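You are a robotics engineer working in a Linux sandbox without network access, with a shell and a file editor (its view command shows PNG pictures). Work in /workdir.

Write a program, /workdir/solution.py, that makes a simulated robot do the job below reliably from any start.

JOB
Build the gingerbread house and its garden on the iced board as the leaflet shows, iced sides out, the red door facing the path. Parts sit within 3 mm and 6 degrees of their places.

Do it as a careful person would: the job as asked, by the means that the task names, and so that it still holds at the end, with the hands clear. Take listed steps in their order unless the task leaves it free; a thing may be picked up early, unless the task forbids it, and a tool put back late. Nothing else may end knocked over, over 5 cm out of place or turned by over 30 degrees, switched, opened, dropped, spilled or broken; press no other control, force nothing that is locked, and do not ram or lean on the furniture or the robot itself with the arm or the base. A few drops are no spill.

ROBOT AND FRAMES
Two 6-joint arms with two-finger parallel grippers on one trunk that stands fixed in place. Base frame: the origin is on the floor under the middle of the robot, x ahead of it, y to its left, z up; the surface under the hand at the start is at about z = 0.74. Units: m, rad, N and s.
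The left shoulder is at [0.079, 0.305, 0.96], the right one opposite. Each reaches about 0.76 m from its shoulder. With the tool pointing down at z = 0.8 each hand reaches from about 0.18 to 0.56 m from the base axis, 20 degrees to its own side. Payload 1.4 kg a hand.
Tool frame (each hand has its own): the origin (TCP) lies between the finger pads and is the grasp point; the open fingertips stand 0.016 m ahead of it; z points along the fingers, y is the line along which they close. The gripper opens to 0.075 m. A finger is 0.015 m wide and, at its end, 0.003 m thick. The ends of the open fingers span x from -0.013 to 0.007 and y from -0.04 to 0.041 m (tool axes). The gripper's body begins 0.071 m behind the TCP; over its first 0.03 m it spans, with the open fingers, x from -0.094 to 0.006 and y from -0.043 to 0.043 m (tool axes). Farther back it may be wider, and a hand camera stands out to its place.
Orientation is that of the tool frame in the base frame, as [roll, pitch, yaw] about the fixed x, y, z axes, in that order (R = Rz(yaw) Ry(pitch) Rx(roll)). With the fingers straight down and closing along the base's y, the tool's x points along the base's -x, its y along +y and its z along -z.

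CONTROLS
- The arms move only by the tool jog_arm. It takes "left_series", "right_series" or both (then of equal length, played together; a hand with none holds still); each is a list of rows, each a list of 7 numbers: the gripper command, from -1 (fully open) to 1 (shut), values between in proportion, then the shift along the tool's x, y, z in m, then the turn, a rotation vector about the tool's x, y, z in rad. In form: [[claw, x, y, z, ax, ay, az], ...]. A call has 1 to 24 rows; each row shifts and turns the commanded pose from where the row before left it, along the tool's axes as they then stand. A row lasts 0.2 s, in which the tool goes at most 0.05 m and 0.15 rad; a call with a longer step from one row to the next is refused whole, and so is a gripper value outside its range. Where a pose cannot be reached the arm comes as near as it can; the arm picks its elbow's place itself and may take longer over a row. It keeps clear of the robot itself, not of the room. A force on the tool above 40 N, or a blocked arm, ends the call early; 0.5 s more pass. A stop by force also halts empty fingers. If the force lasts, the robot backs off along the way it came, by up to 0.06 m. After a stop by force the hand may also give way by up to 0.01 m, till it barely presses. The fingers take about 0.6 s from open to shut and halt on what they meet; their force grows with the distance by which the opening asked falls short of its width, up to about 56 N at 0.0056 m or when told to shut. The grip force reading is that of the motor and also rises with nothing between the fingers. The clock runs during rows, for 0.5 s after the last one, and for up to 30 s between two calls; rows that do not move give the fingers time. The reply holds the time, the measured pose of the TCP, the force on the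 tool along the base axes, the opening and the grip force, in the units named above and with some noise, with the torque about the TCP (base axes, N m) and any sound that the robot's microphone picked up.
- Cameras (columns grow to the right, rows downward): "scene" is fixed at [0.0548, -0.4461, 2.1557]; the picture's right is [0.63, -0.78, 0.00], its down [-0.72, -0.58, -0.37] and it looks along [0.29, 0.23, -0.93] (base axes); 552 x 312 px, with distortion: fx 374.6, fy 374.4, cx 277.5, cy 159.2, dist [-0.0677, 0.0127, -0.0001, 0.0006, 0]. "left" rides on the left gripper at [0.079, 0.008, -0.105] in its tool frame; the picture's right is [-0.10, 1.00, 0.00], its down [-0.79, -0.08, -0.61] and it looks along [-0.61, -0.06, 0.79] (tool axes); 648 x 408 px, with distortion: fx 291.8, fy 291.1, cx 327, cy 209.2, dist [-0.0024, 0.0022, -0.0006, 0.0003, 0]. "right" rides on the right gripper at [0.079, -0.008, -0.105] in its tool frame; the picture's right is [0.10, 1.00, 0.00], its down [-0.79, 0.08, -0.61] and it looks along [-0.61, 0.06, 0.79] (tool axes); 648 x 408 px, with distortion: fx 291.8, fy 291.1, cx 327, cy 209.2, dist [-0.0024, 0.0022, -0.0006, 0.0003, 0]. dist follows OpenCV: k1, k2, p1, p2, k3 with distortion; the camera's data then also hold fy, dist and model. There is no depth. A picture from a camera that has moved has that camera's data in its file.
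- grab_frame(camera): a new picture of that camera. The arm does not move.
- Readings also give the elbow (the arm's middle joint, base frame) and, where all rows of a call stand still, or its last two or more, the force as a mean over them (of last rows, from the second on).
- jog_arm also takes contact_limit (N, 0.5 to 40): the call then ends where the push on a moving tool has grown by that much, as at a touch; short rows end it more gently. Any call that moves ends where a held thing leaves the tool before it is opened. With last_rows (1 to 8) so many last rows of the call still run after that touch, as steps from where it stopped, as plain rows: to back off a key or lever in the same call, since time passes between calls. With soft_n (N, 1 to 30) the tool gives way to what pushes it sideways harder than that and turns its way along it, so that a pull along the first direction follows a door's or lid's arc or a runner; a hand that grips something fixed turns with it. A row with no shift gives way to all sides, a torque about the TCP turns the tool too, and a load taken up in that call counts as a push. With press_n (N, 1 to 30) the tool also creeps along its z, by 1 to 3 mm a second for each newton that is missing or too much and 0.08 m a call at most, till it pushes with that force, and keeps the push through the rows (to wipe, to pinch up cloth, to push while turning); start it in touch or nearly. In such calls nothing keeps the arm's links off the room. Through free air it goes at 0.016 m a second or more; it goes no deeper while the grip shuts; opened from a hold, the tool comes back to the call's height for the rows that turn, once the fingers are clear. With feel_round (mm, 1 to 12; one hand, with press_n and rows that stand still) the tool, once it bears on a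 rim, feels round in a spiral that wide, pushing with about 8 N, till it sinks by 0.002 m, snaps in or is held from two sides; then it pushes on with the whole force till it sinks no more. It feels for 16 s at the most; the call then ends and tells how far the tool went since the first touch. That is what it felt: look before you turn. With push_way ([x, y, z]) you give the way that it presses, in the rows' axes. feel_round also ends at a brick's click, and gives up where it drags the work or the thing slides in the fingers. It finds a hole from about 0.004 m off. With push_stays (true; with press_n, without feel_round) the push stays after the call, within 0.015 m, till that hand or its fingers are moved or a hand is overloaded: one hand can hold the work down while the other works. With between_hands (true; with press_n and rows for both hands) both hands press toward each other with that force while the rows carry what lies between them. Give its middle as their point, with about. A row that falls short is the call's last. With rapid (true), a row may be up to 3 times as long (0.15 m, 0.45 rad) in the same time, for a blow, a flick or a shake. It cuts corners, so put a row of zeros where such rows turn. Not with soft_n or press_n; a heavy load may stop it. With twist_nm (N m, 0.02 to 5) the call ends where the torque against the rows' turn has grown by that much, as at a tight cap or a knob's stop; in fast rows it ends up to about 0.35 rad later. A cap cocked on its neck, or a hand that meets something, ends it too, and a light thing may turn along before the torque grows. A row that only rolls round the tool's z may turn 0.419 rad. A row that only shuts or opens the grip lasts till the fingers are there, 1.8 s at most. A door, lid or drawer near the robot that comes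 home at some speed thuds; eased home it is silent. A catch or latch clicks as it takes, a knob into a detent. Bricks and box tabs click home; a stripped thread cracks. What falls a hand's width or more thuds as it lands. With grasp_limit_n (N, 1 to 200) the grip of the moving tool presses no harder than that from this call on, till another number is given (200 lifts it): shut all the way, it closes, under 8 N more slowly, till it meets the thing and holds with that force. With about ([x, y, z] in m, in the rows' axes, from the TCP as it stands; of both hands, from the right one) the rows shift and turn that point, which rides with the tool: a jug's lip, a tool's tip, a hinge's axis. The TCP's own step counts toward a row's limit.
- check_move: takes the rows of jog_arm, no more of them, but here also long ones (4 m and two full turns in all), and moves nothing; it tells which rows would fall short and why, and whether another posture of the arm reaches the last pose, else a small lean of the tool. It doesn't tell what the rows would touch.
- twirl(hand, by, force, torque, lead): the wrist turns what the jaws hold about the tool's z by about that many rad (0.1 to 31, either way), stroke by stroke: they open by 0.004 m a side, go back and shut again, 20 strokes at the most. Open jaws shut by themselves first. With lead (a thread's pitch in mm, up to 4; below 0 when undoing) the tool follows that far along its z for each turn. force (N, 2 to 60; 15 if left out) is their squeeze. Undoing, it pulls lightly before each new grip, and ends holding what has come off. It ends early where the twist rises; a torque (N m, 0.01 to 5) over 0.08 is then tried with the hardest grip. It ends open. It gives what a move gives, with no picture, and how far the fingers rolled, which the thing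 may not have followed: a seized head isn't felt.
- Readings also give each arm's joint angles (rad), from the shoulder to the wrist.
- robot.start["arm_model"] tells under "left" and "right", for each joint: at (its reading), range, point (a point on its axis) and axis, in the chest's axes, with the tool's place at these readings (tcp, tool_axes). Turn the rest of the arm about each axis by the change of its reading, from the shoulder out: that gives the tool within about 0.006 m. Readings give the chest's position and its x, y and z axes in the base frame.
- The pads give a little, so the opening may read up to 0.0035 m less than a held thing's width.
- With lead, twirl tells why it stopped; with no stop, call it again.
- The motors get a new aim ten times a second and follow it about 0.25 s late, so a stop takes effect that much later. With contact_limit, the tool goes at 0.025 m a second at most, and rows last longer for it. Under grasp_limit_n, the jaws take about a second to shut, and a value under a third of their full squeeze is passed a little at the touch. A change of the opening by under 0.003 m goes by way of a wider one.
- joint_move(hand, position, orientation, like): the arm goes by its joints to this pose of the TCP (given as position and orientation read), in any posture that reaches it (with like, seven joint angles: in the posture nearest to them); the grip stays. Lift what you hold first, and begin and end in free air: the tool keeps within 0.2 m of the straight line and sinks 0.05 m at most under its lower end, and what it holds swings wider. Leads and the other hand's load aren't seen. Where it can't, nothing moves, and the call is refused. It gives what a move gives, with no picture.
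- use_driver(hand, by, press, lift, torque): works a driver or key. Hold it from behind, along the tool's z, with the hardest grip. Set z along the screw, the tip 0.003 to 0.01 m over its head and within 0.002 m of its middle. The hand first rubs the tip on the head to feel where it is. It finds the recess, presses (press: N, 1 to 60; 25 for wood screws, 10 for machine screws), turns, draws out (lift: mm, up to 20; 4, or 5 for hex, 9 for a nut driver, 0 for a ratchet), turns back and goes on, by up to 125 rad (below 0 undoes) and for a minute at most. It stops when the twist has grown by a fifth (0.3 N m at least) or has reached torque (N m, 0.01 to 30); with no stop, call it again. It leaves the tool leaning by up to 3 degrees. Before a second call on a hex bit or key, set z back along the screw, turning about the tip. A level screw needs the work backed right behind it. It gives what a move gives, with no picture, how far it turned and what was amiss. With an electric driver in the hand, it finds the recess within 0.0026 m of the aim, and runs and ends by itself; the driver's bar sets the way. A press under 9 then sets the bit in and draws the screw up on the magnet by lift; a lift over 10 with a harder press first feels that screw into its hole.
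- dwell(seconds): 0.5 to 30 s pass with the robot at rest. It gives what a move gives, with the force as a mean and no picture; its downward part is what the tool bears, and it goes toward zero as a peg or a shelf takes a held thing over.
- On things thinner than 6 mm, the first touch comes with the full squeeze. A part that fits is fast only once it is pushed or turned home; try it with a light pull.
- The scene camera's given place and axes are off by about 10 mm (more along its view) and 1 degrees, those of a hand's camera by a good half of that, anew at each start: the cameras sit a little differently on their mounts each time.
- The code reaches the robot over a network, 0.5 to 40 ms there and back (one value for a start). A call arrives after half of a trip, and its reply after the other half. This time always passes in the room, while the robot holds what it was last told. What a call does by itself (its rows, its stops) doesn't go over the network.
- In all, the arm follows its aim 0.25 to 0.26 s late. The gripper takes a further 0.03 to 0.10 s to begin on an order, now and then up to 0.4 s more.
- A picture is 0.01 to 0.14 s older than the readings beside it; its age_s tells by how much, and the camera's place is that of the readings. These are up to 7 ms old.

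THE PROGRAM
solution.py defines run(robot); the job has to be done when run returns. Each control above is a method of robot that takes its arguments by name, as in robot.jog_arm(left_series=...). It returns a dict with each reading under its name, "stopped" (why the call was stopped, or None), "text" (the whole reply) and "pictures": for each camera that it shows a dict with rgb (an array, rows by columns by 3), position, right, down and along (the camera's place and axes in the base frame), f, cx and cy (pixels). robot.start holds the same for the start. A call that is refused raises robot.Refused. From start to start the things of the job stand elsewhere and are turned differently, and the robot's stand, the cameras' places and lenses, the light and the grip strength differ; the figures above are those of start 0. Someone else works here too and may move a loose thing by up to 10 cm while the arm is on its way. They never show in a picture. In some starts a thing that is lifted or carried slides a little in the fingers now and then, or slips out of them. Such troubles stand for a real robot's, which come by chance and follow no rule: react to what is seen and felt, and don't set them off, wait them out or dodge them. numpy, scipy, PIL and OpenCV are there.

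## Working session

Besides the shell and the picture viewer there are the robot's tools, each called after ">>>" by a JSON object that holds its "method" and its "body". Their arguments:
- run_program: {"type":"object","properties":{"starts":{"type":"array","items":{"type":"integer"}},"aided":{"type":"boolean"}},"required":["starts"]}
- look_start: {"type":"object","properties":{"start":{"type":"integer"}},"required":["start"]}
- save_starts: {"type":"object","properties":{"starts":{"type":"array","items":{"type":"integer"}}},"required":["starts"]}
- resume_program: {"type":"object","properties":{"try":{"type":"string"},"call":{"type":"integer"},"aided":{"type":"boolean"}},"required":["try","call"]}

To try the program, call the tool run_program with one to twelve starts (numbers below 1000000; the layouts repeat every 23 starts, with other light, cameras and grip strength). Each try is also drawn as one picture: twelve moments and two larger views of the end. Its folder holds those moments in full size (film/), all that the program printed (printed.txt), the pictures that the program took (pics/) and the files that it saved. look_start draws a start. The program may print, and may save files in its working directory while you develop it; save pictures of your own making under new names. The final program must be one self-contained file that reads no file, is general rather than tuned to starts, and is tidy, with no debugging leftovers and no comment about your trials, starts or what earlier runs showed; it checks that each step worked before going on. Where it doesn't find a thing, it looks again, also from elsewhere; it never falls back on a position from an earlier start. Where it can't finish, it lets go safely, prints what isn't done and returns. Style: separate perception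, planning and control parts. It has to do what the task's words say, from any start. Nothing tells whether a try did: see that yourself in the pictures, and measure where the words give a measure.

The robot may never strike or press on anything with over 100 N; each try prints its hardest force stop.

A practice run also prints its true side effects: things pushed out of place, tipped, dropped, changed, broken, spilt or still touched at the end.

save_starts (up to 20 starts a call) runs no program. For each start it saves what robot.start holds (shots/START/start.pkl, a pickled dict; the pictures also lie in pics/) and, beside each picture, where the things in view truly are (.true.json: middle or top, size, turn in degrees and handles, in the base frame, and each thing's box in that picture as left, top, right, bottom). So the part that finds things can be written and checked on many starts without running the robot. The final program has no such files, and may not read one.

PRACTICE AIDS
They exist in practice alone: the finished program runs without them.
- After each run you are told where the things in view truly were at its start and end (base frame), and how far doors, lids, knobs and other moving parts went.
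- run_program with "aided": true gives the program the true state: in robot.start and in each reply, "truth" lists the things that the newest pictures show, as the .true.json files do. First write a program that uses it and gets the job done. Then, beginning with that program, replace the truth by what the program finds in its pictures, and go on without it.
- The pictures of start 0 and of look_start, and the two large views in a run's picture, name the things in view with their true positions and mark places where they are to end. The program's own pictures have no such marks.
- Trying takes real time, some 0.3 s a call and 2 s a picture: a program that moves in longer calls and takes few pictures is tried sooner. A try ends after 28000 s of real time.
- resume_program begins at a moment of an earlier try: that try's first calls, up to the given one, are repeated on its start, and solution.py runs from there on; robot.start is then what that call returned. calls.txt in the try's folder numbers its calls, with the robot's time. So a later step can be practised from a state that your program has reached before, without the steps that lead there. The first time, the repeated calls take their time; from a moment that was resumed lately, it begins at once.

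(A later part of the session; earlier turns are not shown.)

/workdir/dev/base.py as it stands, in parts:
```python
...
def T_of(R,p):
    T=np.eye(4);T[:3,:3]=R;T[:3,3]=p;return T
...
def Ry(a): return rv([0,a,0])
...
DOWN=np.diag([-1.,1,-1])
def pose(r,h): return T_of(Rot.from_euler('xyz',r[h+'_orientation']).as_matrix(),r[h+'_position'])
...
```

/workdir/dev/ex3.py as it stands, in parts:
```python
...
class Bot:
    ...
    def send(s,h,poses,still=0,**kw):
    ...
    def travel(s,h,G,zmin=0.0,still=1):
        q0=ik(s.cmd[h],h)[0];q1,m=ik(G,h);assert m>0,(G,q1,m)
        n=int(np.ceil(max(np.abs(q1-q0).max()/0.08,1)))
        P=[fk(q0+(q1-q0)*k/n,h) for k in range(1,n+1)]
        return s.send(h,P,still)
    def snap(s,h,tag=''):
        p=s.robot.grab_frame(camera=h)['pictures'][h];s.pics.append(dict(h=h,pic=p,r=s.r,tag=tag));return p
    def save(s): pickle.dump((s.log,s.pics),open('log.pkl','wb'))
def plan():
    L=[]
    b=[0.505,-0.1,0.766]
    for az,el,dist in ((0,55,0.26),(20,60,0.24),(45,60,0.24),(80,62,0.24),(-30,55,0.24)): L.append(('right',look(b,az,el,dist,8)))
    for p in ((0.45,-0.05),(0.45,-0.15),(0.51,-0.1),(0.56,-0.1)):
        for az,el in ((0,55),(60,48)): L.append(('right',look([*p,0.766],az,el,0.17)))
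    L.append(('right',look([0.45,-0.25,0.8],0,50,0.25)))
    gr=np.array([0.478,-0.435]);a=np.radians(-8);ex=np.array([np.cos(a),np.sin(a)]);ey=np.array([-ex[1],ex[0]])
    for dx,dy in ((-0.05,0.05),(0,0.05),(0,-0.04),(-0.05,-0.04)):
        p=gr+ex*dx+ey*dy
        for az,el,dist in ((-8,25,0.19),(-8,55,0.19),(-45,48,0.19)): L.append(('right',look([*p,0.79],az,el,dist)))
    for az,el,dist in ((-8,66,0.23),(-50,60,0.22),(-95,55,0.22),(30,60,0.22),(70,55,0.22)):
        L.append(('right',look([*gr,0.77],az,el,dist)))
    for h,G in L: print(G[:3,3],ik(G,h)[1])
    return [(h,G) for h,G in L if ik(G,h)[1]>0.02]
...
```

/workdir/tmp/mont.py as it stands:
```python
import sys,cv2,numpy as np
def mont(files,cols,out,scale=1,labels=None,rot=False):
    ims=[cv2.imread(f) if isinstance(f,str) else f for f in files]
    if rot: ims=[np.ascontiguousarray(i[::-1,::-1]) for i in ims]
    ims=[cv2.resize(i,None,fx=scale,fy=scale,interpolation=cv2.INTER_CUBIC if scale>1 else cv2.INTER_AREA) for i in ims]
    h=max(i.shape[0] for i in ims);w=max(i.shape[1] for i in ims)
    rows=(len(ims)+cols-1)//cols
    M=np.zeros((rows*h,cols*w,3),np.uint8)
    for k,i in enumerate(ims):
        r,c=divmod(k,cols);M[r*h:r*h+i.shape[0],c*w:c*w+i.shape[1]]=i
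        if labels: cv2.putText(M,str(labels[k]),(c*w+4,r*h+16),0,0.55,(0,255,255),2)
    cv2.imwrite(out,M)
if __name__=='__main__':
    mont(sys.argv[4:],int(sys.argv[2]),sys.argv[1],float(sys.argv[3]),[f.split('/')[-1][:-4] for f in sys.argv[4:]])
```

View /workdir/tmp/c.png

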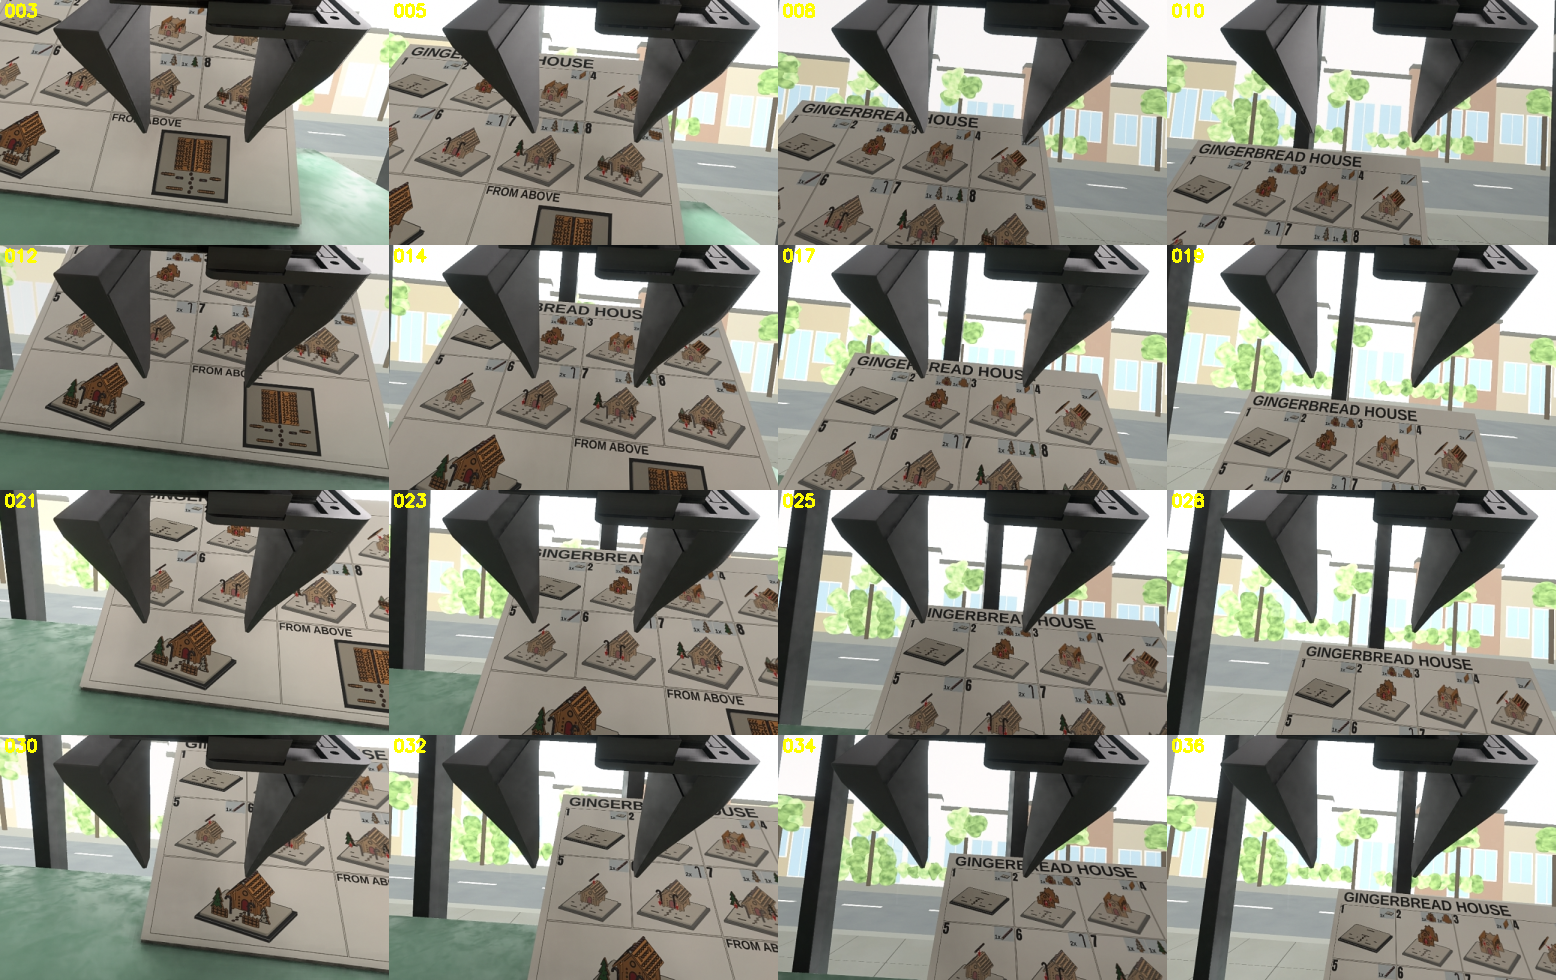

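View /workdir/tmp/a.png

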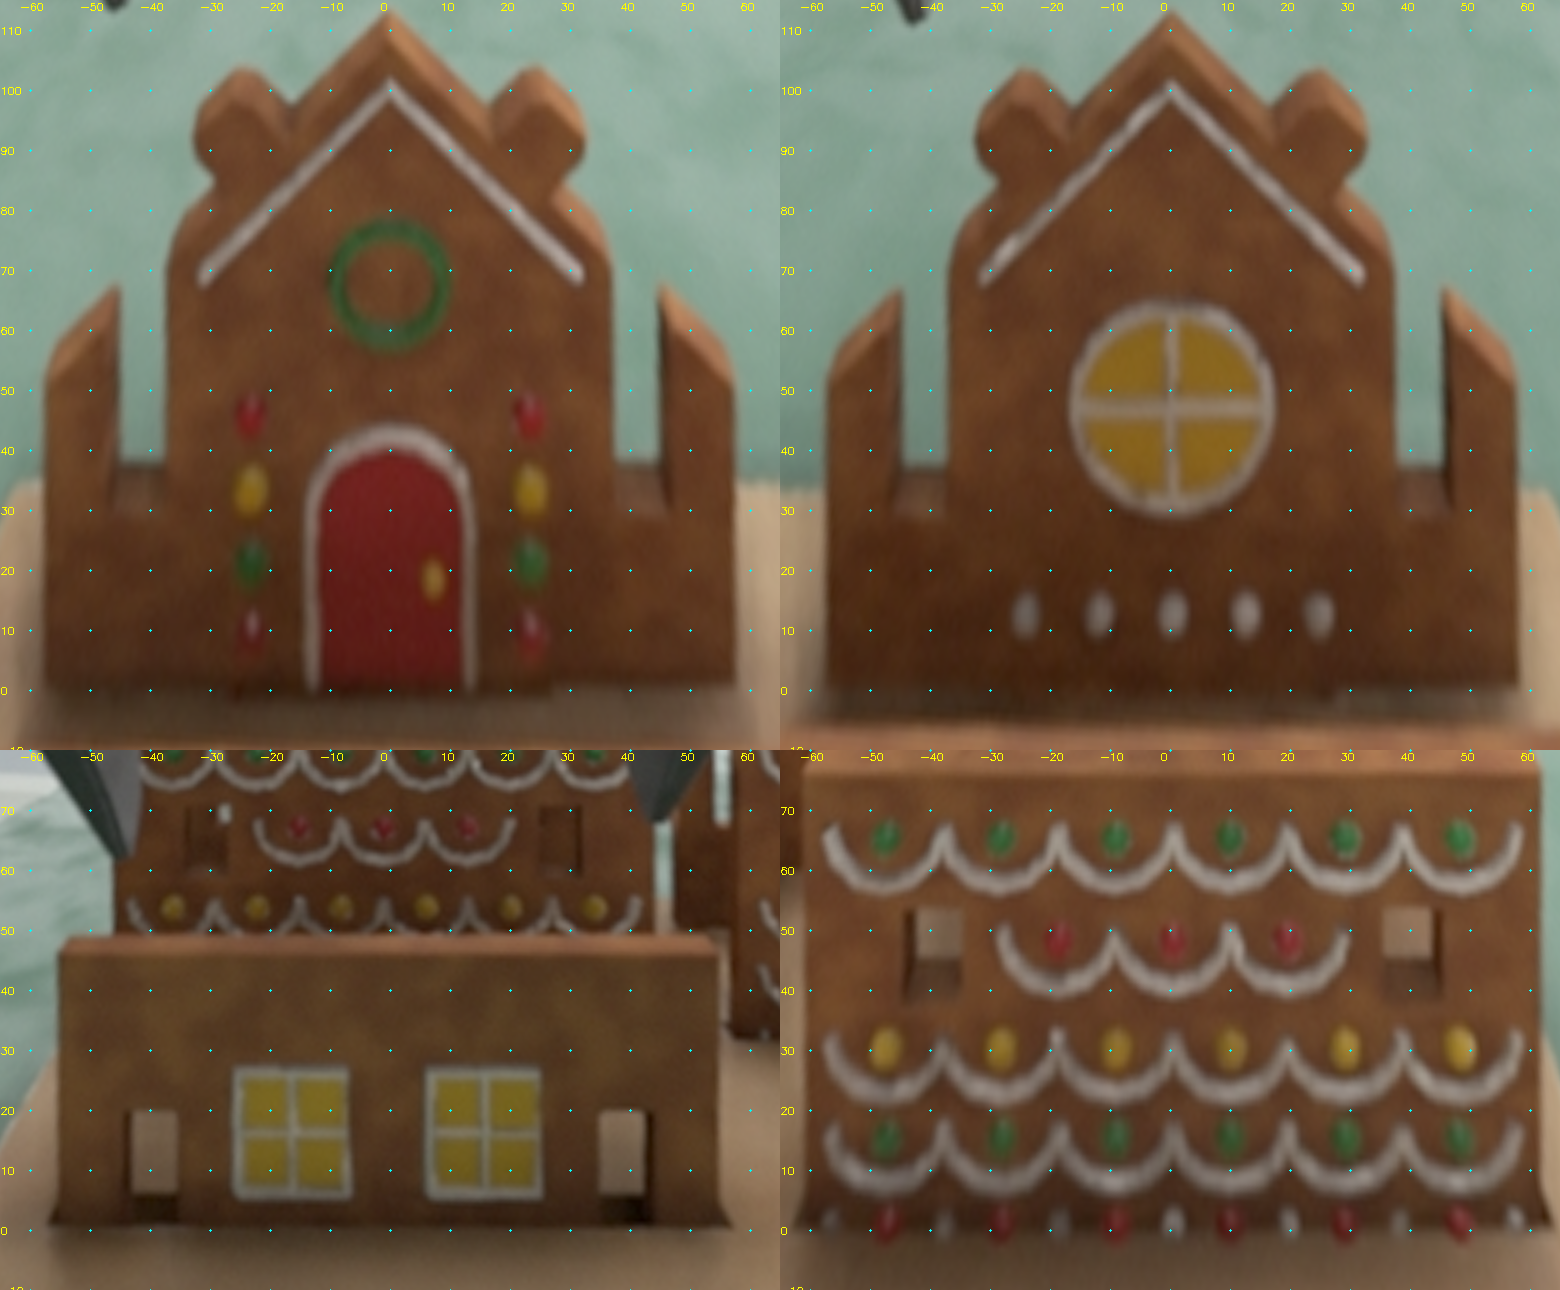

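```bash
cd /workdir; cat > dev/ex4.py <<'EOF'
def run(robot):
    B=Bot(robot)
    R=Ry(-0.8)@DOWN
    for h,p,d in (('right',(0.345,-0.17,0.772),(1,0,0)),('right',(0.36,-0.42,0.764),(1,0,0)),('left',(0.355,0.24,0.764),(1,0,0))):
        B.g[h]=1
        p=np.array(p);d=np.array(d)
        B.travel(h,T_of(R,p+[0,0,0.12]))
        B.send(h,[T_of(R,p)],2);print(B.r['text'][:600])
        for k in range(1,9):
            B.send(h,[T_of(R,p+d*0.008*k)],3)
            print(h,k,np.array(B.r[h+'_position'])-p,B.r[h+'_force'],B.r['stopped'])
            if B.r['stopped']: B.cmd[h]=pose(B.r,h);break
        B.snap(h)
        B.send(h,[T_of(R,p),T_of(R,p+[0,0,0.12])])
EOF
python3 - <<'EOF'
s=open('/workdir/dev/ex3.py').read()
open('/workdir/dev/bot.py','w').write(s[:s.index('def plan()')])
EOF
cat dev/base.py dev/bot.py dev/ex4.py > solution.py
```

```text
(no output)
```

>>> {"method": "run_program", "body": {"starts": [2,25], "aided": true}}

```text
start 2: the program ran to its end; ended at 53 s after 36 calls; force stops 0; side effects: none; picture: runs/007_start2/film.png
truly, at the start (base frame, m): gingerbread door gable middle [0.514, 0.335, 0.806], turned -79.0 degrees; gingerbread window gable middle [0.542, 0.195, 0.806], turned -79.0 degrees; gingerbread side wall middle [0.408, 0.313, 0.775], turned -79.0 degrees; gingerbread side wall middle [0.436, 0.174, 0.775], turned -79.0 degrees; gingerbread roof panel middle [0.461, 0.324, 0.79], turned -79.0 degrees; gingerbread roof panel middle [0.489, 0.185, 0.79], turned -79.0 degrees; peppermint stick middle [0.53, -0.442, 0.771], turned -8.0 degrees; tall gingerbread tree middle [0.49, -0.358, 0.791], turned -98.0 degrees; small gingerbread tree middle [0.481, -0.432, 0.781], turned -98.0 degrees; gingerbread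 fence middle [0.437, -0.349, 0.769], turned -98.0 degrees; gingerbread fence middle [0.427, -0.427, 0.769], turned -98.0 degrees; candy cane middle [0.418, -0.491, 0.784], turned -98.0 degrees; candy cane middle [0.47, -0.508, 0.784], turned -98.0 degrees; wall panel rack middle [0.475, 0.254, 0.749], turned -79.0 degrees; garden piece rack middle [0.478, -0.435, 0.755], turned -98.0 degrees
truly, at the end (base frame, m): gingerbread door gable middle [0.535, 0.337, 0.806], turned -76.0 degrees; gingerbread window gable middle [0.569, 0.199, 0.806], turned -76.0 degrees; gingerbread side wall middle [0.43, 0.311, 0.775], turned -76.0 degrees; gingerbread side wall middle [0.464, 0.173, 0.775], turned -76.0 degrees; gingerbread roof panel middle [0.482, 0.324, 0.79], turned -76.0 degrees; gingerbread roof panel middle [0.519, 0.187, 0.79], turned -76.0 degrees; peppermint stick middle [0.555, -0.445, 0.771], turned -8.0 degrees; tall gingerbread tree middle [0.517, -0.361, 0.791], turned -98.0 degrees; small gingerbread tree middle [0.506, -0.434, 0.781], turned -98.0 degrees; gingerbread fence middle [0.464, -0.351, 0.769], turned -98.0 degrees; gingerbread fence middle [0.453, -0.428, 0.769], turned -98.0 degrees; candy cane middle [0.443, -0.493, 0.784], turned -98.0 degrees; candy cane middle [0.496, -0.51, 0.784], turned -98.0 degrees; garden piece rack middle [0.504, -0.438, 0.755], turned -98.0 degrees; wall panel rack middle [0.5, 0.255, 0.749], turned -76.0 degrees; iced house board middle [0.505, -0.1, 0.753], turned -90.0 degrees
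 [-0.6, 0.4, 0.7] None
right 2 [0.0144 0.     0.0019] [-2.4, 0.2, 1.6] None
right 3 [0.0219 0.     0.0018] [-0.9, -0.2, 0.8] None
right 4 [0.0308 0.0006 0.0023] [-1.4, -0.1, 1.3] None
right 5 [0.0407 0.0013 0.0032] [-1.4, -1.1, 0.9] None
right 6 [0.0433 0.0018 0.003 ] [-9.2, -0.4, 9.2] None
right 7 [0.0439 0.0015 0.003 ] [-16.6, -1.3, 18.6] None
right 8 [0.0445 0.0015 0.0028] [-21.6, -1.7, 24.6] None
time: 23.3
left_position: [0.3002, 0.3976, 0.9602]
left_orientation: [3.128, -0.014, -3.138]
left_force: [0.7, -0.5, -0.4]
left_mean force: [0.18, -0.13, -0.2]
left_wrist_torque: [0.01, 0.0, -0.01]
left_grip_width: 0.0753
left_finger_force: 0.0
left_joint angles: [-0.321, 0.119, 0.0, 1.78, 1.25, 1.588, -0.318]
left_elbow: [0.1078, 0.3164, 1.2197]
right_position: [0.3644, -0.4217, 0.768]
right_orientation: [-3.135, 0.804, -3.14]
right_force: [0.3, -0.8, 1.0]
right_mean force: [-0.08, -0.07, 0.6]
right_wrist_torque: [0.01, 0.04, 0.01]
right_grip_width: 0.0
right_finger_force: 43.3
right_joint an
right 1 [0.0057 0.0004 0.0001] [-0.9, 0.0, 0.8] None
right 2 [ 0.0162 -0.0001  0.0017] [-1.4, 0.6, 1.3] None
right 3 [ 0.0244 -0.0001  0.0026] [-1.7, -0.5, 0.2] None
right 4 [ 0.0325 -0.0007  0.0027] [-0.7, -0.4, 0.3] None
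right 5 [ 0.0391 -0.001   0.0035] [-3.2, 0.6, 2.7] None
right 6 [ 0.0456 -0.0015  0.0039] [-2.9, 0.5, 2.5] None
right 7 [ 0.0553 -0.0018  0.0041] [-3.6, 1.4, 3.0] None
right 8 [ 0.0632 -0.0021  0.0043] [-3.2, 0.4, 1.9] None
time: 41.0
left_position: [0.3586, 0.2385, 0.7677]
left_orientation: [-3.135, 0.806, -3.138]
left_force: [0.0, -0.1, 1.9]
left_mean force: [0.4, -0.04, 1.11]
left_wrist_torque: [-0.02, 0.02, 0.02]
left_grip_width: 0.0003
left_finger_force: 44.0
left_joint angles: [0.283, 0.314, 0.0, 2.813, -0.773, 1.768, 0.199]
left_elbow: [0.1587, 0.2712, 1.2103]
right_position: [0.3582, -0.4198, 0.878]
right_orientation: [3.14, 0.792, 3.135]
right_force: [0.6, 0.5, -0.6]
right_mean force: [0.28, 0.5, -0.92]
right_wrist_torque: [-0.03, -0.04, -0.04]
right_grip_width: 0.0
right_finger_force: 43.5
right_joint a
left 1 [ 0.0063 -0.001   0.0005] [-0.1, -0.2, 0.5] None
left 2 [ 0.0167 -0.0004  0.0024] [-1.3, 0.2, 0.8] None
left 3 [ 0.0256 -0.0002  0.0038] [-0.9, -0.2, 0.1] None
left 4 [ 0.0335 -0.0008  0.0035] [-1.1, -0.3, 0.4] None
left 5 [ 0.0397 -0.0004  0.0036] [-3.7, -0.3, 4.2] None
left 6 [ 0.0469 -0.001   0.0039] [-3.4, -1.0, 2.9] None
left 7 [ 0.0567 -0.0014  0.0043] [-3.2, -0.8, 1.6] None
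left 8 [ 0.0646 -0.002   0.0041] [-3.5, -0.3, 3.0] None

start 25: the program ran to its end; ended at 52 s after 36 calls; force stops 0; side effects: none; picture: runs/007_start25/film.png
truly, at the start (base frame, m): gingerbread door gable middle [0.514, 0.335, 0.806], turned -79.0 degrees; gingerbread window gable middle [0.542, 0.195, 0.806], turned -79.0 degrees; gingerbread side wall middle [0.408, 0.313, 0.775], turned -79.0 degrees; gingerbread side wall middle [0.436, 0.174, 0.775], turned -79.0 degrees; gingerbread roof panel middle [0.461, 0.324, 0.79], turned -79.0 degrees; gingerbread roof panel middle [0.489, 0.185, 0.79], turned -79.0 degrees; peppermint stick middle [0.53, -0.442, 0.771], turned -8.0 degrees; tall gingerbread tree middle [0.49, -0.358, 0.791], turned -98.0 degrees; small gingerbread tree middle [0.481, -0.432, 0.781], turned -98.0 degrees; gingerbread fence middle [0.437, -0.349, 0.769], turned -98.0 degrees; gingerbread fence middle [0.427, -0.427, 0.769], turned -98.0 degrees; candy cane middle [0.418, -0.491, 0.784], turned -98.0 degrees; candy cane middle [0.47, -0.508, 0.784], turned -98.0 degrees; wall panel rack middle [0.475, 0.254, 0.749], turned -79.0 degrees; garden piece rack middle [0.478, -0.435, 0.755], turned -98.0 degrees; iced house board middle [0.505, -0.1, 0.753], turned -90.0 degrees
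truly, at the end (base frame, m): gingerbread door gable middle [0.533, 0.337, 0.806], turned -76.0 degrees; gingerbread window gable middle [0.566, 0.199, 0.806], turned -76.0 degrees; gingerbread side wall middle [0.428, 0.312, 0.775], turned -76.0 degrees; gingerbread side wall middle [0.461, 0.174, 0.775], turned -76.0 degrees; gingerbread roof panel middle [0.48, 0.324, 0.79], turned -76.0 degrees; gingerbread roof panel middle [0.514, 0.186, 0.79], turned -76.0 degrees; peppermint stick middle [0.555, -0.444, 0.771], turned -9.0 degrees; tall gingerbread tree middle [0.518, -0.36, 0.791], turned -99.0 degrees; small gingerbread tree middle [0.507, -0.433, 0.781], turned -99.0 degrees; gingerbread fence middle [0.464, -0.35, 0.769], turned -99.0 degrees; gingerbread fence middle [0.453, -0.427, 0.769], turned -99.0 degrees; candy cane middle [0.443, -0.491, 0.784], turned -99.0 degrees; candy cane middle [0.495, -0.509, 0.784], turned -99.0 degrees; wall panel rack middle [0.497, 0.255, 0.749], turned -76.0 degrees; garden piece rack middle [0.504, -0.437, 0.755], turned -99.0 degrees; iced house board middle [0.505, -0.1, 0.753], turned -90.0 degrees
-0.06]
right_grip_width: 0.0
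right_finger_force: 38.0
right_joint angles: [0.497, 0.375, 0.0, 2.538, -0.475, 1.913, 0.333]
right_elbow: [0.1648, -0.2445, 1.2059]
right joints allow a turn about the tool's z of: [1.745, -2.443]
chest position: [-0.0007, 0.0005, 0.9598]
chest axes: [[1.0, 0.0, 0.0008], [0.0, 1.0, -0.0001], [-0.0008, 0.0001, 1.0]]
right 8 [0.0441 0.001  0.0026] [-20.9, -1.9, 23.3] None
time: 22.6
left_position: [0.3009, 0.3975, 0.9595]
left_orientation: [3.129, -0.012, -3.138]
left_force: [0.7, 0.3, 0.5]
left_mean force: [-0.23, -0.23, 0.01]
left_wrist_torque: [0.0, 0.03, -0.02]
left_grip_width: 0.0753
left_finger_force: 0.0
left_joint angles: [-0.323, 0.12, 0.0, 1.78, 1.248, 1.587, -0.319]
left_elbow: [0.1083, 0.3166, 1.2229]
right_position: [0.3635, -0.4219, 0.7677]
right_orientation: [-3.131, 0.806, -3.135]
right_force: [-0.2, -0.3, 0.8]
right_mean force: [0.46, -0.38, 0.58]
right_wrist_torque: [-0.01, 0.03, 0.01]
right_grip_width: 0.0
right_finger_force: 38.4
right_joint
right 1 [0.0064 0.0014 0.0011] [-1.3, -0.2, 1.2] None
right 2 [ 0.0163 -0.0001  0.0027] [-1.0, -0.2, -0.5] None
right 3 [0.0253 0.     0.0027] [-0.6, -0.1, -0.1] None
right 4 [ 0.0329 -0.0009  0.003 ] [-1.0, 0.9, -0.1] None
right 5 [ 0.0396 -0.001   0.0038] [-2.8, 0.5, 2.7] None
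right 6 [ 0.0476 -0.0011  0.0041] [-3.5, 0.3, 1.7] None
right 7 [ 0.0555 -0.0015  0.0044] [-3.2, 0.5, 2.3] None
right 8 [ 0.0637 -0.0013  0.0048] [-3.6, 0.4, 2.3] None
time: 40.2
left_position: [0.355, 0.2394, 0.7676]
left_orientation: [-3.138, 0.803, 3.138]
left_force: [0.2, 1.3, 0.9]
left_mean force: [0.27, 0.31, 0.86]
left_wrist_torque: [0.0, 0.04, 0.02]
left_grip_width: 0.0002
left_finger_force: 39.9
left_joint angles: [0.281, 0.307, 0.0, 2.826, -0.775, 1.766, 0.195]
left_elbow: [0.1541, 0.2717, 1.2139]
right_position: [0.3567, -0.4166, 0.8806]
right_orientation: [3.14, 0.79, 3.135]
right_force: [-0.1, -0.3, -1.2]
right_mean force: [0.11, 0.18, -0.85]
right_wrist_torque: [-0.03, -0.01, -0.03]
right_grip_width: 0.0
right_finger_force: 39.1
right_joint ang
left 1 [ 0.0047 -0.0001  0.0015] [-1.5, 0.7, 1.0] None
left 2 [ 0.016  -0.0016  0.0032] [-0.7, -0.3, 1.1] None
left 3 [ 0.0245 -0.0009  0.0031] [-1.3, -1.1, 1.0] None
left 4 [ 0.0324 -0.0006  0.0031] [-1.4, -0.8, 0.7] None
left 5 [ 0.0391 -0.0004  0.0033] [-3.4, -0.2, 2.7] None
left 6 [ 0.0469 -0.0013  0.004 ] [-2.7, -1.4, 1.6] None
left 7 [ 0.0547 -0.0016  0.0042] [-3.2, -0.2, 3.6] None
left 8 [ 0.0623 -0.0016  0.0044] [-4.1, -0.3, 4.8] None
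```

```bash
cd /workdir; python3 - <<'EOF'
import json,glob,pickle
for s in range(23):
    T={}
    for f in glob.glob(f'shots/{s}/pics/*.true.json'):
        for t in json.load(open(f))['things']: T[t['name']]=t
    st=pickle.load(open(f'shots/{s}/start.pkl','rb'))
    print(s,[ (T[n]['centre'][:2],T[n]['yaw']) if n in T else None for n in ('iced house board','wall panel rack','garden piece rack')],st['chest position'],[n for n in T if 'ginger' not in n and 'cane' not in n and 'rack' not in n and 'stick' not in n and 'board' not in n])
import sys;sys.path.insert(0,'tmp')
from mont import mont
log,pics=pickle.load(open('runs/006_start2/log.pkl','rb'))
mont([pics[k]['pic']['rgb'][:,:,::-1] for k in (40,41,42,34,13,18)],2,'tmp/c.png',1.2,rot=True)
print(st['text'])
EOF
```

```text
0 [([0.505, -0.15], -90.0), ([0.541, 0.194], -103.0), ([0.382, -0.449], -104.0)] [0.0001, 0.0001, 0.9598] []
1 [None, ([0.572, 0.31], -76.0), ([0.53, -0.384], -86.0)] [-0.0001, 0.0001, 0.9599] []
2 [None, ([0.475, 0.254], -79.0), ([0.478, -0.435], -98.0)] [0.0001, -0.0002, 0.96] []
3 [None, ([0.459, 0.334], -108.0), ([0.569, -0.307], -73.0)] [0.0001, 0.0, 0.9598] []
4 [([0.505, -0.15], -90.0), ([0.548, 0.165], -96.0), ([0.37, -0.462], -69.0)] [-0.0, 0.0003, 0.9601] []
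5 [([0.505, 0.0], -90.0), ([0.522, 0.363], -62.0), ([0.55, -0.321], -101.0)] [-0.0001, 0.0001, 0.9599] []
6 [([0.505, 0.0], -90.0), ([0.566, 0.333], -70.0), ([0.501, -0.321], -116.0)] [0.0001, 0.0001, 0.96] []
7 [None, ([0.553, 0.371], -116.0), ([0.45, -0.252], -66.0)] [0.0001, -0.0001, 0.96] []
8 [([0.505, 0.0], -90.0), ([0.45, 0.351], -85.0), ([0.424, -0.332], -86.0)] [0.0, -0.0001, 0.96] []
9 [None, ([0.598, 0.347], -80.0), ([0.483, -0.31], -76.0)] [-0.0, -0.0001, 0.9599] []
10 [([0.505, -0.05], -90.0), ([0.585, 0.278], -102.0), ([0.386, -0.346], -94.0)] [0.0001, -0.0003, 0.9601] []
11 [None, ([0.498, 0.399], -89.0), ([0.494, -0.275], -81.0)] [-0.0001, -0.0001, 0.9602] []
12 [None, ([0.375, 0.277], -74.0), ([0.561, -0.37], -95.0)] [0.0, -0.0, 0.9601] []
13 [None, ([0.456, 0.301], -65.0), ([0.452, -0.368], -94.0)] [-0.0001, 0.0001, 0.9599] []
14 [None, ([0.399, 0.272], -97.0), ([0.376, -0.329], -94.0)] [-0.0001, 0.0001, 0.9601] []
15 [([0.505, -0.05], -90.0), ([0.388, 0.287], -82.0), ([0.468, -0.38], -93.0)] [-0.0, 0.0, 0.96] []
16 [None, ([0.487, 0.182], -113.0), ([0.501, -0.481], -87.0)] [-0.0, -0.0001, 0.9601] []
17 [None, ([0.524, 0.226], -74.0), ([0.545, -0.39], -104.0)] [-0.0001, 0.0, 0.9601] []
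18 [None, ([0.52, 0.27], -68.0), ([0.52, -0.35], -113.0)] [0.0001, -0.0, 0.96] []
19 [([0.555, -0.05], -90.0), ([0.405, 0.27], -105.0), ([0.522, -0.383], -94.0)] [-0.0001, -0.0002, 0.9601] []
20 [([0.505, -0.1], -90.0), ([0.561, 0.231], -100.0), ([0.424, -0.384], -82.0)] [-0.0001, -0.0003, 0.96] []
21 [([0.505, -0.05], -90.0), ([0.368, 0.279], -109.0), ([0.502, -0.352], -121.0)] [0.0001, -0.0, 0.9599] []
22 [None, ([0.416, 0.252], -78.0), ([0.534, -0.405], -114.0)] [-0.0001, 0.0, 0.9599] []
time: 0.0
left_position: [0.2973, 0.4038, 0.9982]
left_orientation: [3.136, -0.01, -3.14]
left_force: [-0.5, 0.2, 0.4]
left_wrist_torque: [0.02, -0.01, 0.02]
left_grip_width: 0.075
left_finger_force: 0.1
left_joint angles: [-0.349, 0.115, 0.0, 1.634, 1.401, 1.58, -0.347]
left_elbow: [0.1079, 0.3169, 1.2246]
right_position: [0.214, -0.5114, 0.963]
right_orientation: [-3.134, -0.004, 3.138]
right_force: [-0.2, -0.3, 0.1]
right_wrist_torque: [0.01, 0.0, 0.0]
right_grip_width: 0.0751
right_finger_force: 0.1
right_joint angles: [-0.815, 0.066, 0.0, 1.824, 1.248, 1.58, -0.812]
right_elbow: [0.0836, -0.3276, 1.2226]
chest position: [-0.0001, 0.0, 0.9599]
chest axes: [[1.0, 0.0, 0.0], [0.0, 1.0, 0.0], [0.0, 0.0, 1.0]]
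```

View /workdir/tmp/c.png

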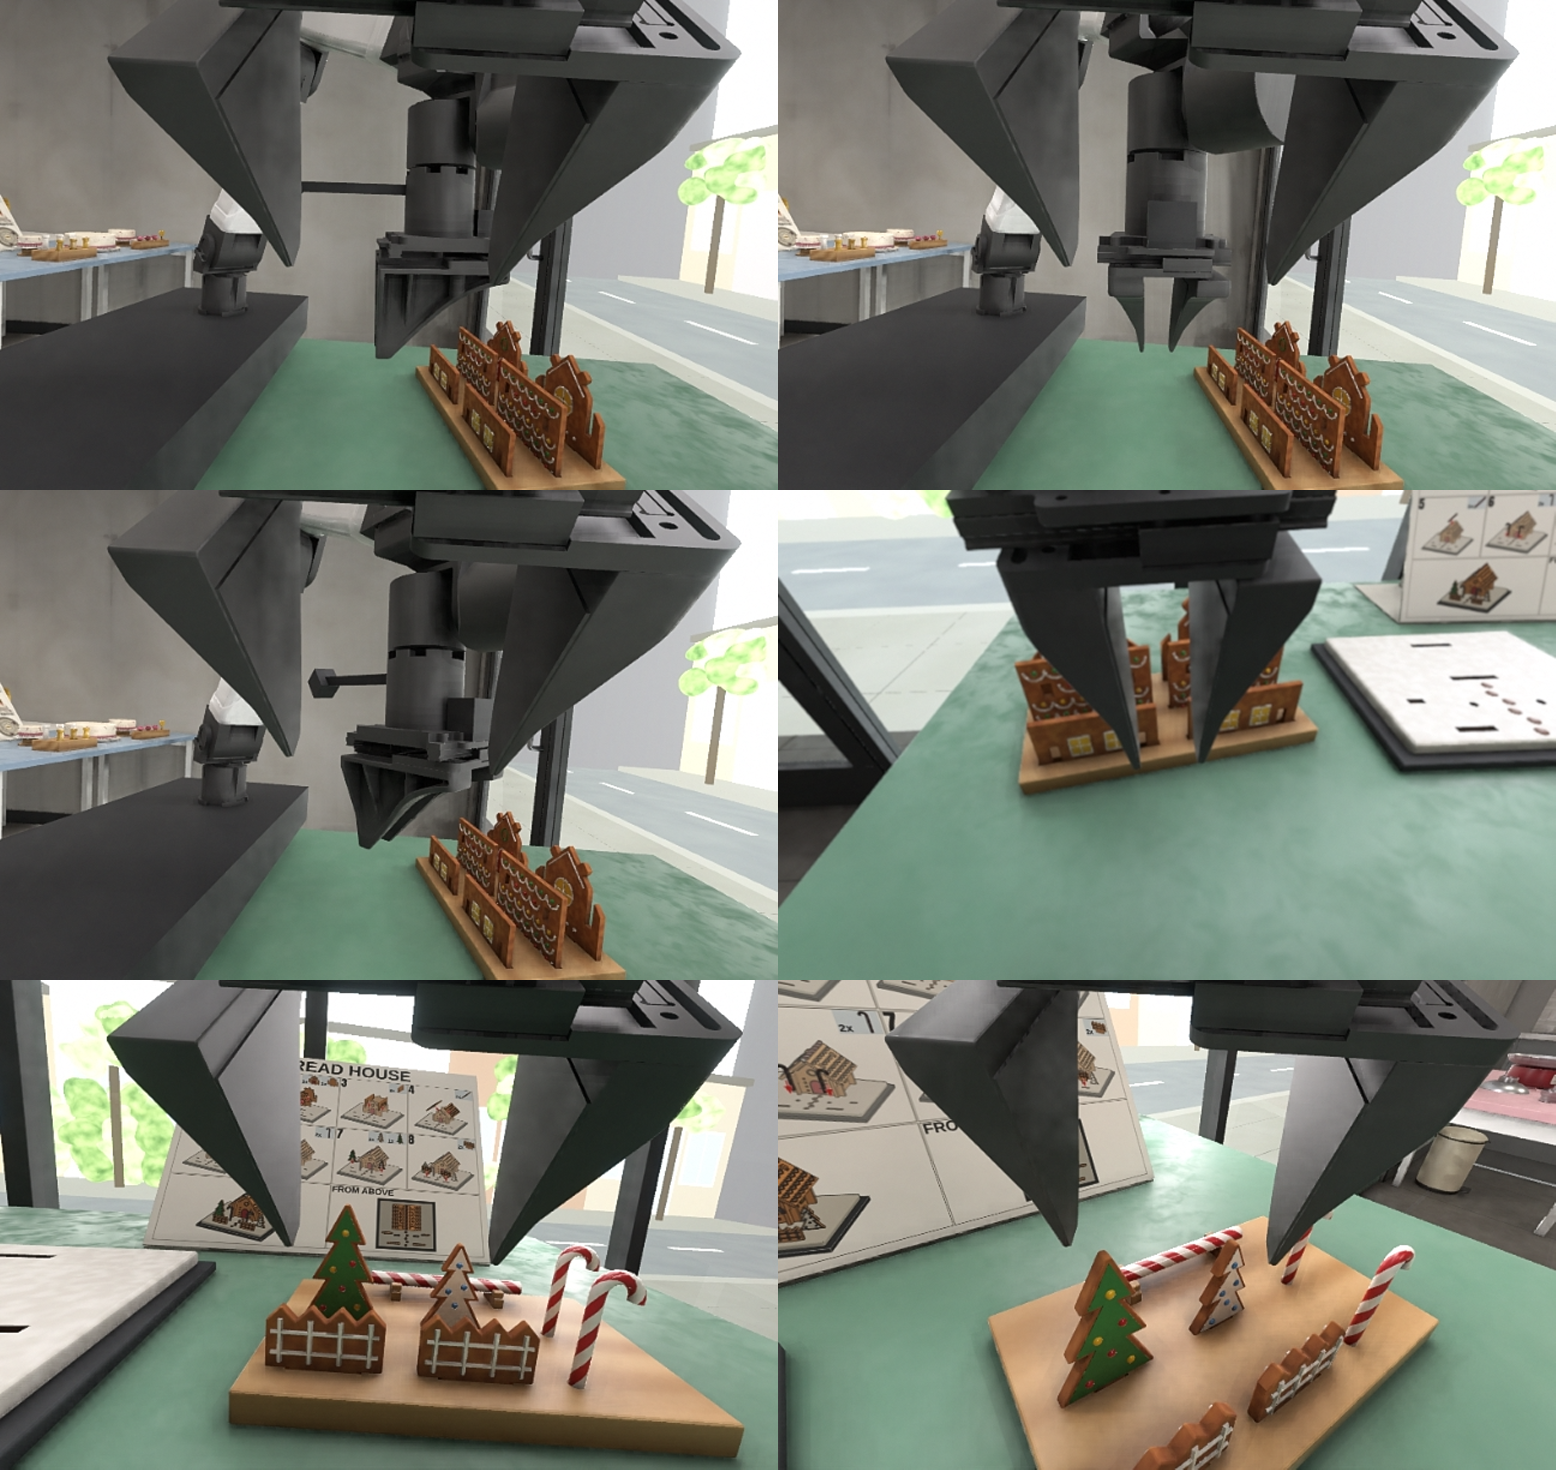

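```bash
cd /workdir; python3 - <<'EOF'
import pickle,sys;sys.path.insert(0,'tmp')
from mont import mont
pics=[r['pictures']['left'] for r in pickle.load(open('runs/005_start2/log.pkl','rb')) if 'left' in r['pictures']]
mont([p['rgb'][:,:,::-1] for p in pics],4,'tmp/c.png',0.6,list(range(20)),rot=True)
log,pics=pickle.load(open('runs/006_start2/log.pkl','rb'))
mont([p['pic']['rgb'][:,:,::-1] for p in pics[:30]],5,'tmp/b.png',0.5,list(range(30)),rot=True)
EOF
```

```text
Traceback (most recent call last):
  File "<stdin>", line 4, in <module>
  File "/workdir/tmp/mont.py", line 11, in mont
    if labels: cv2.putText(M,str(labels[k]),(c*w+4,r*h+16),0,0.55,(0,255,255),2)
                                 ~~~~~~^^^
IndexError: list index out of range
```

View /workdir/tmp/c.png

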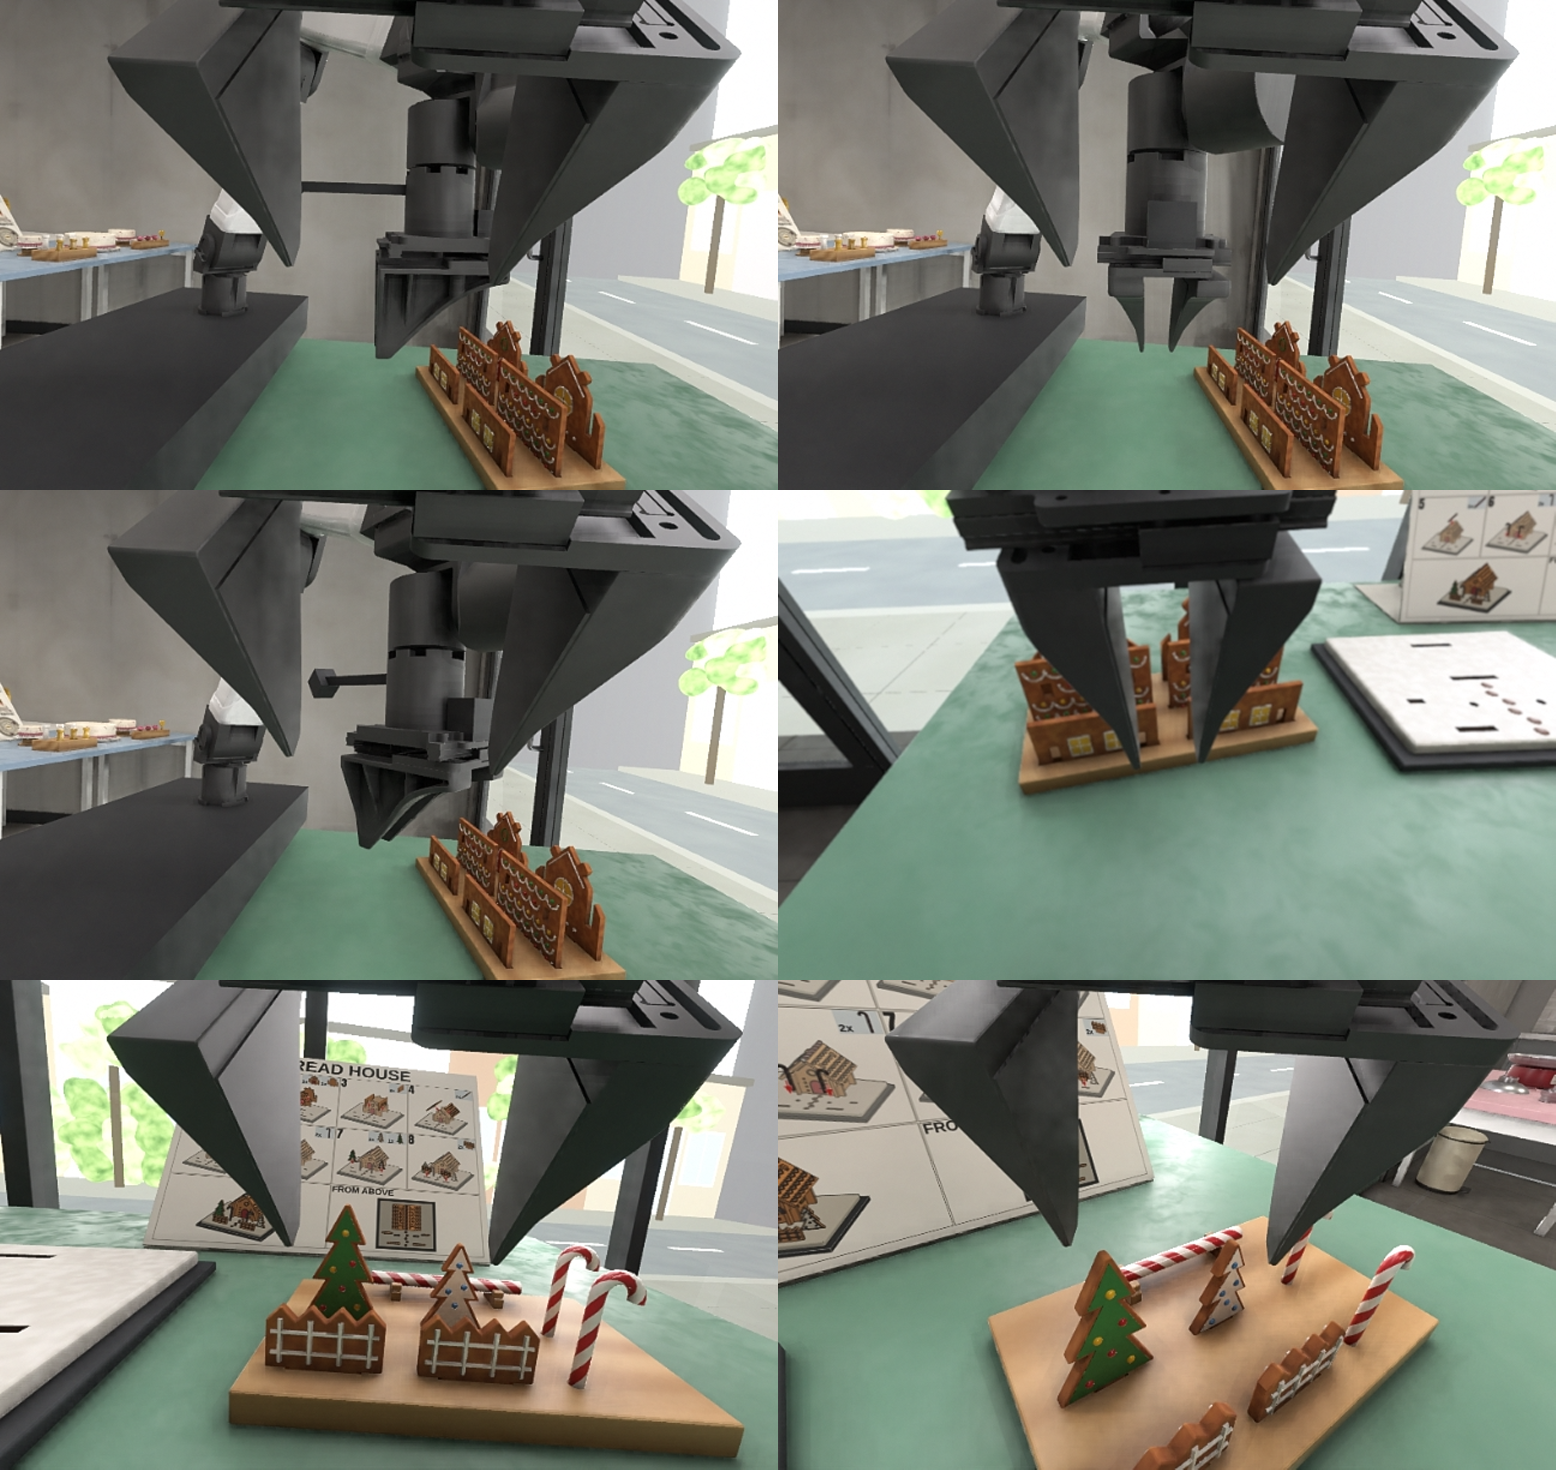

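View /workdir/tmp/b.png

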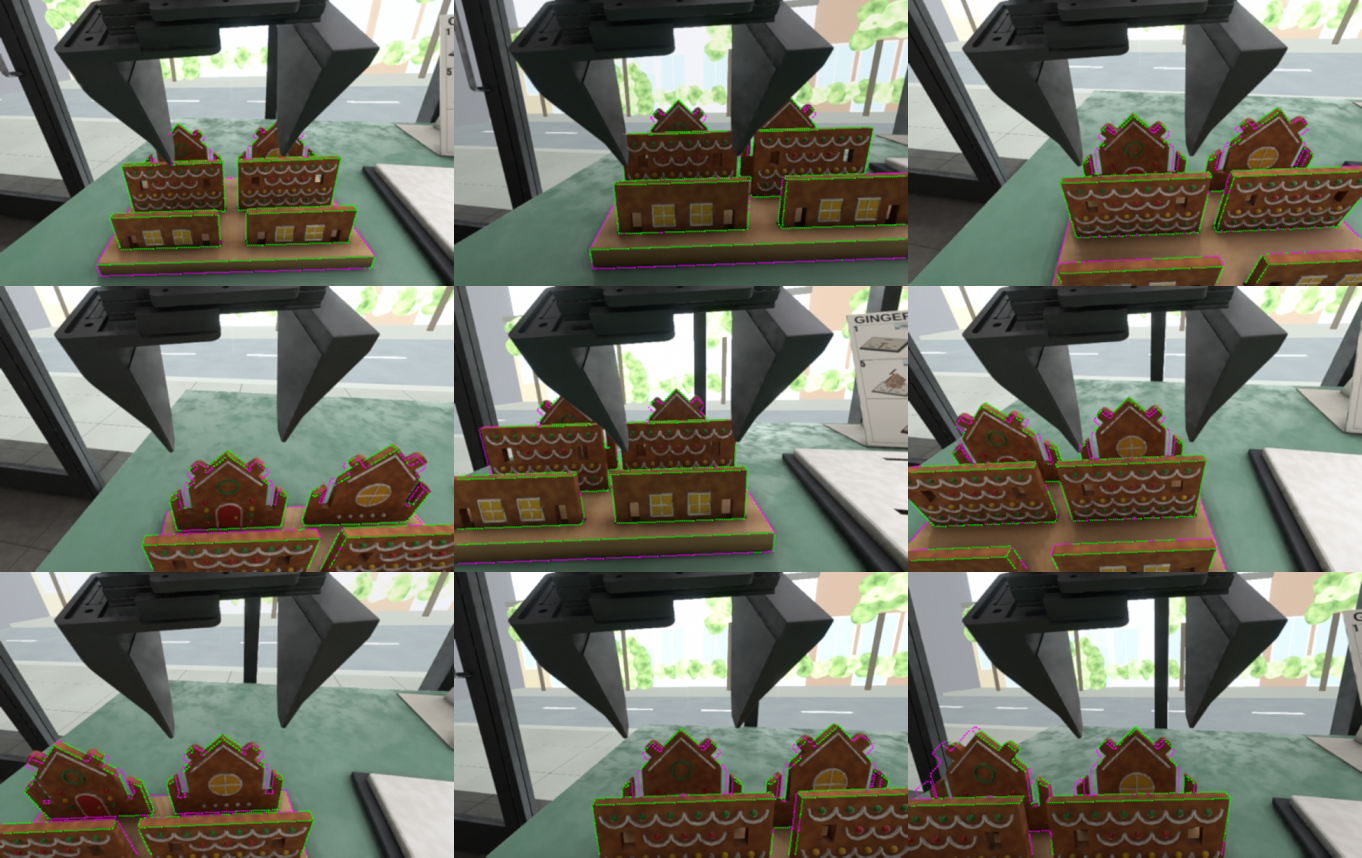

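```bash
cd /workdir; python3 - <<'EOF'
import pickle,sys;sys.path.insert(0,'tmp')
from mont import mont
pics=[r['pictures']['left'] for r in pickle.load(open('runs/005_start2/log.pkl','rb')) if 'left' in r['pictures']][:20]
mont([p['rgb'][:,:,::-1] for p in pics],4,'tmp/c.png',0.6,list(range(20)),rot=True)
log,pics=pickle.load(open('runs/006_start2/log.pkl','rb'))
mont([p['pic']['rgb'][:,:,::-1] for p in pics[:30]],5,'tmp/b.png',0.5,list(range(30)),rot=True)
EOF
```

```text
(no output)
```

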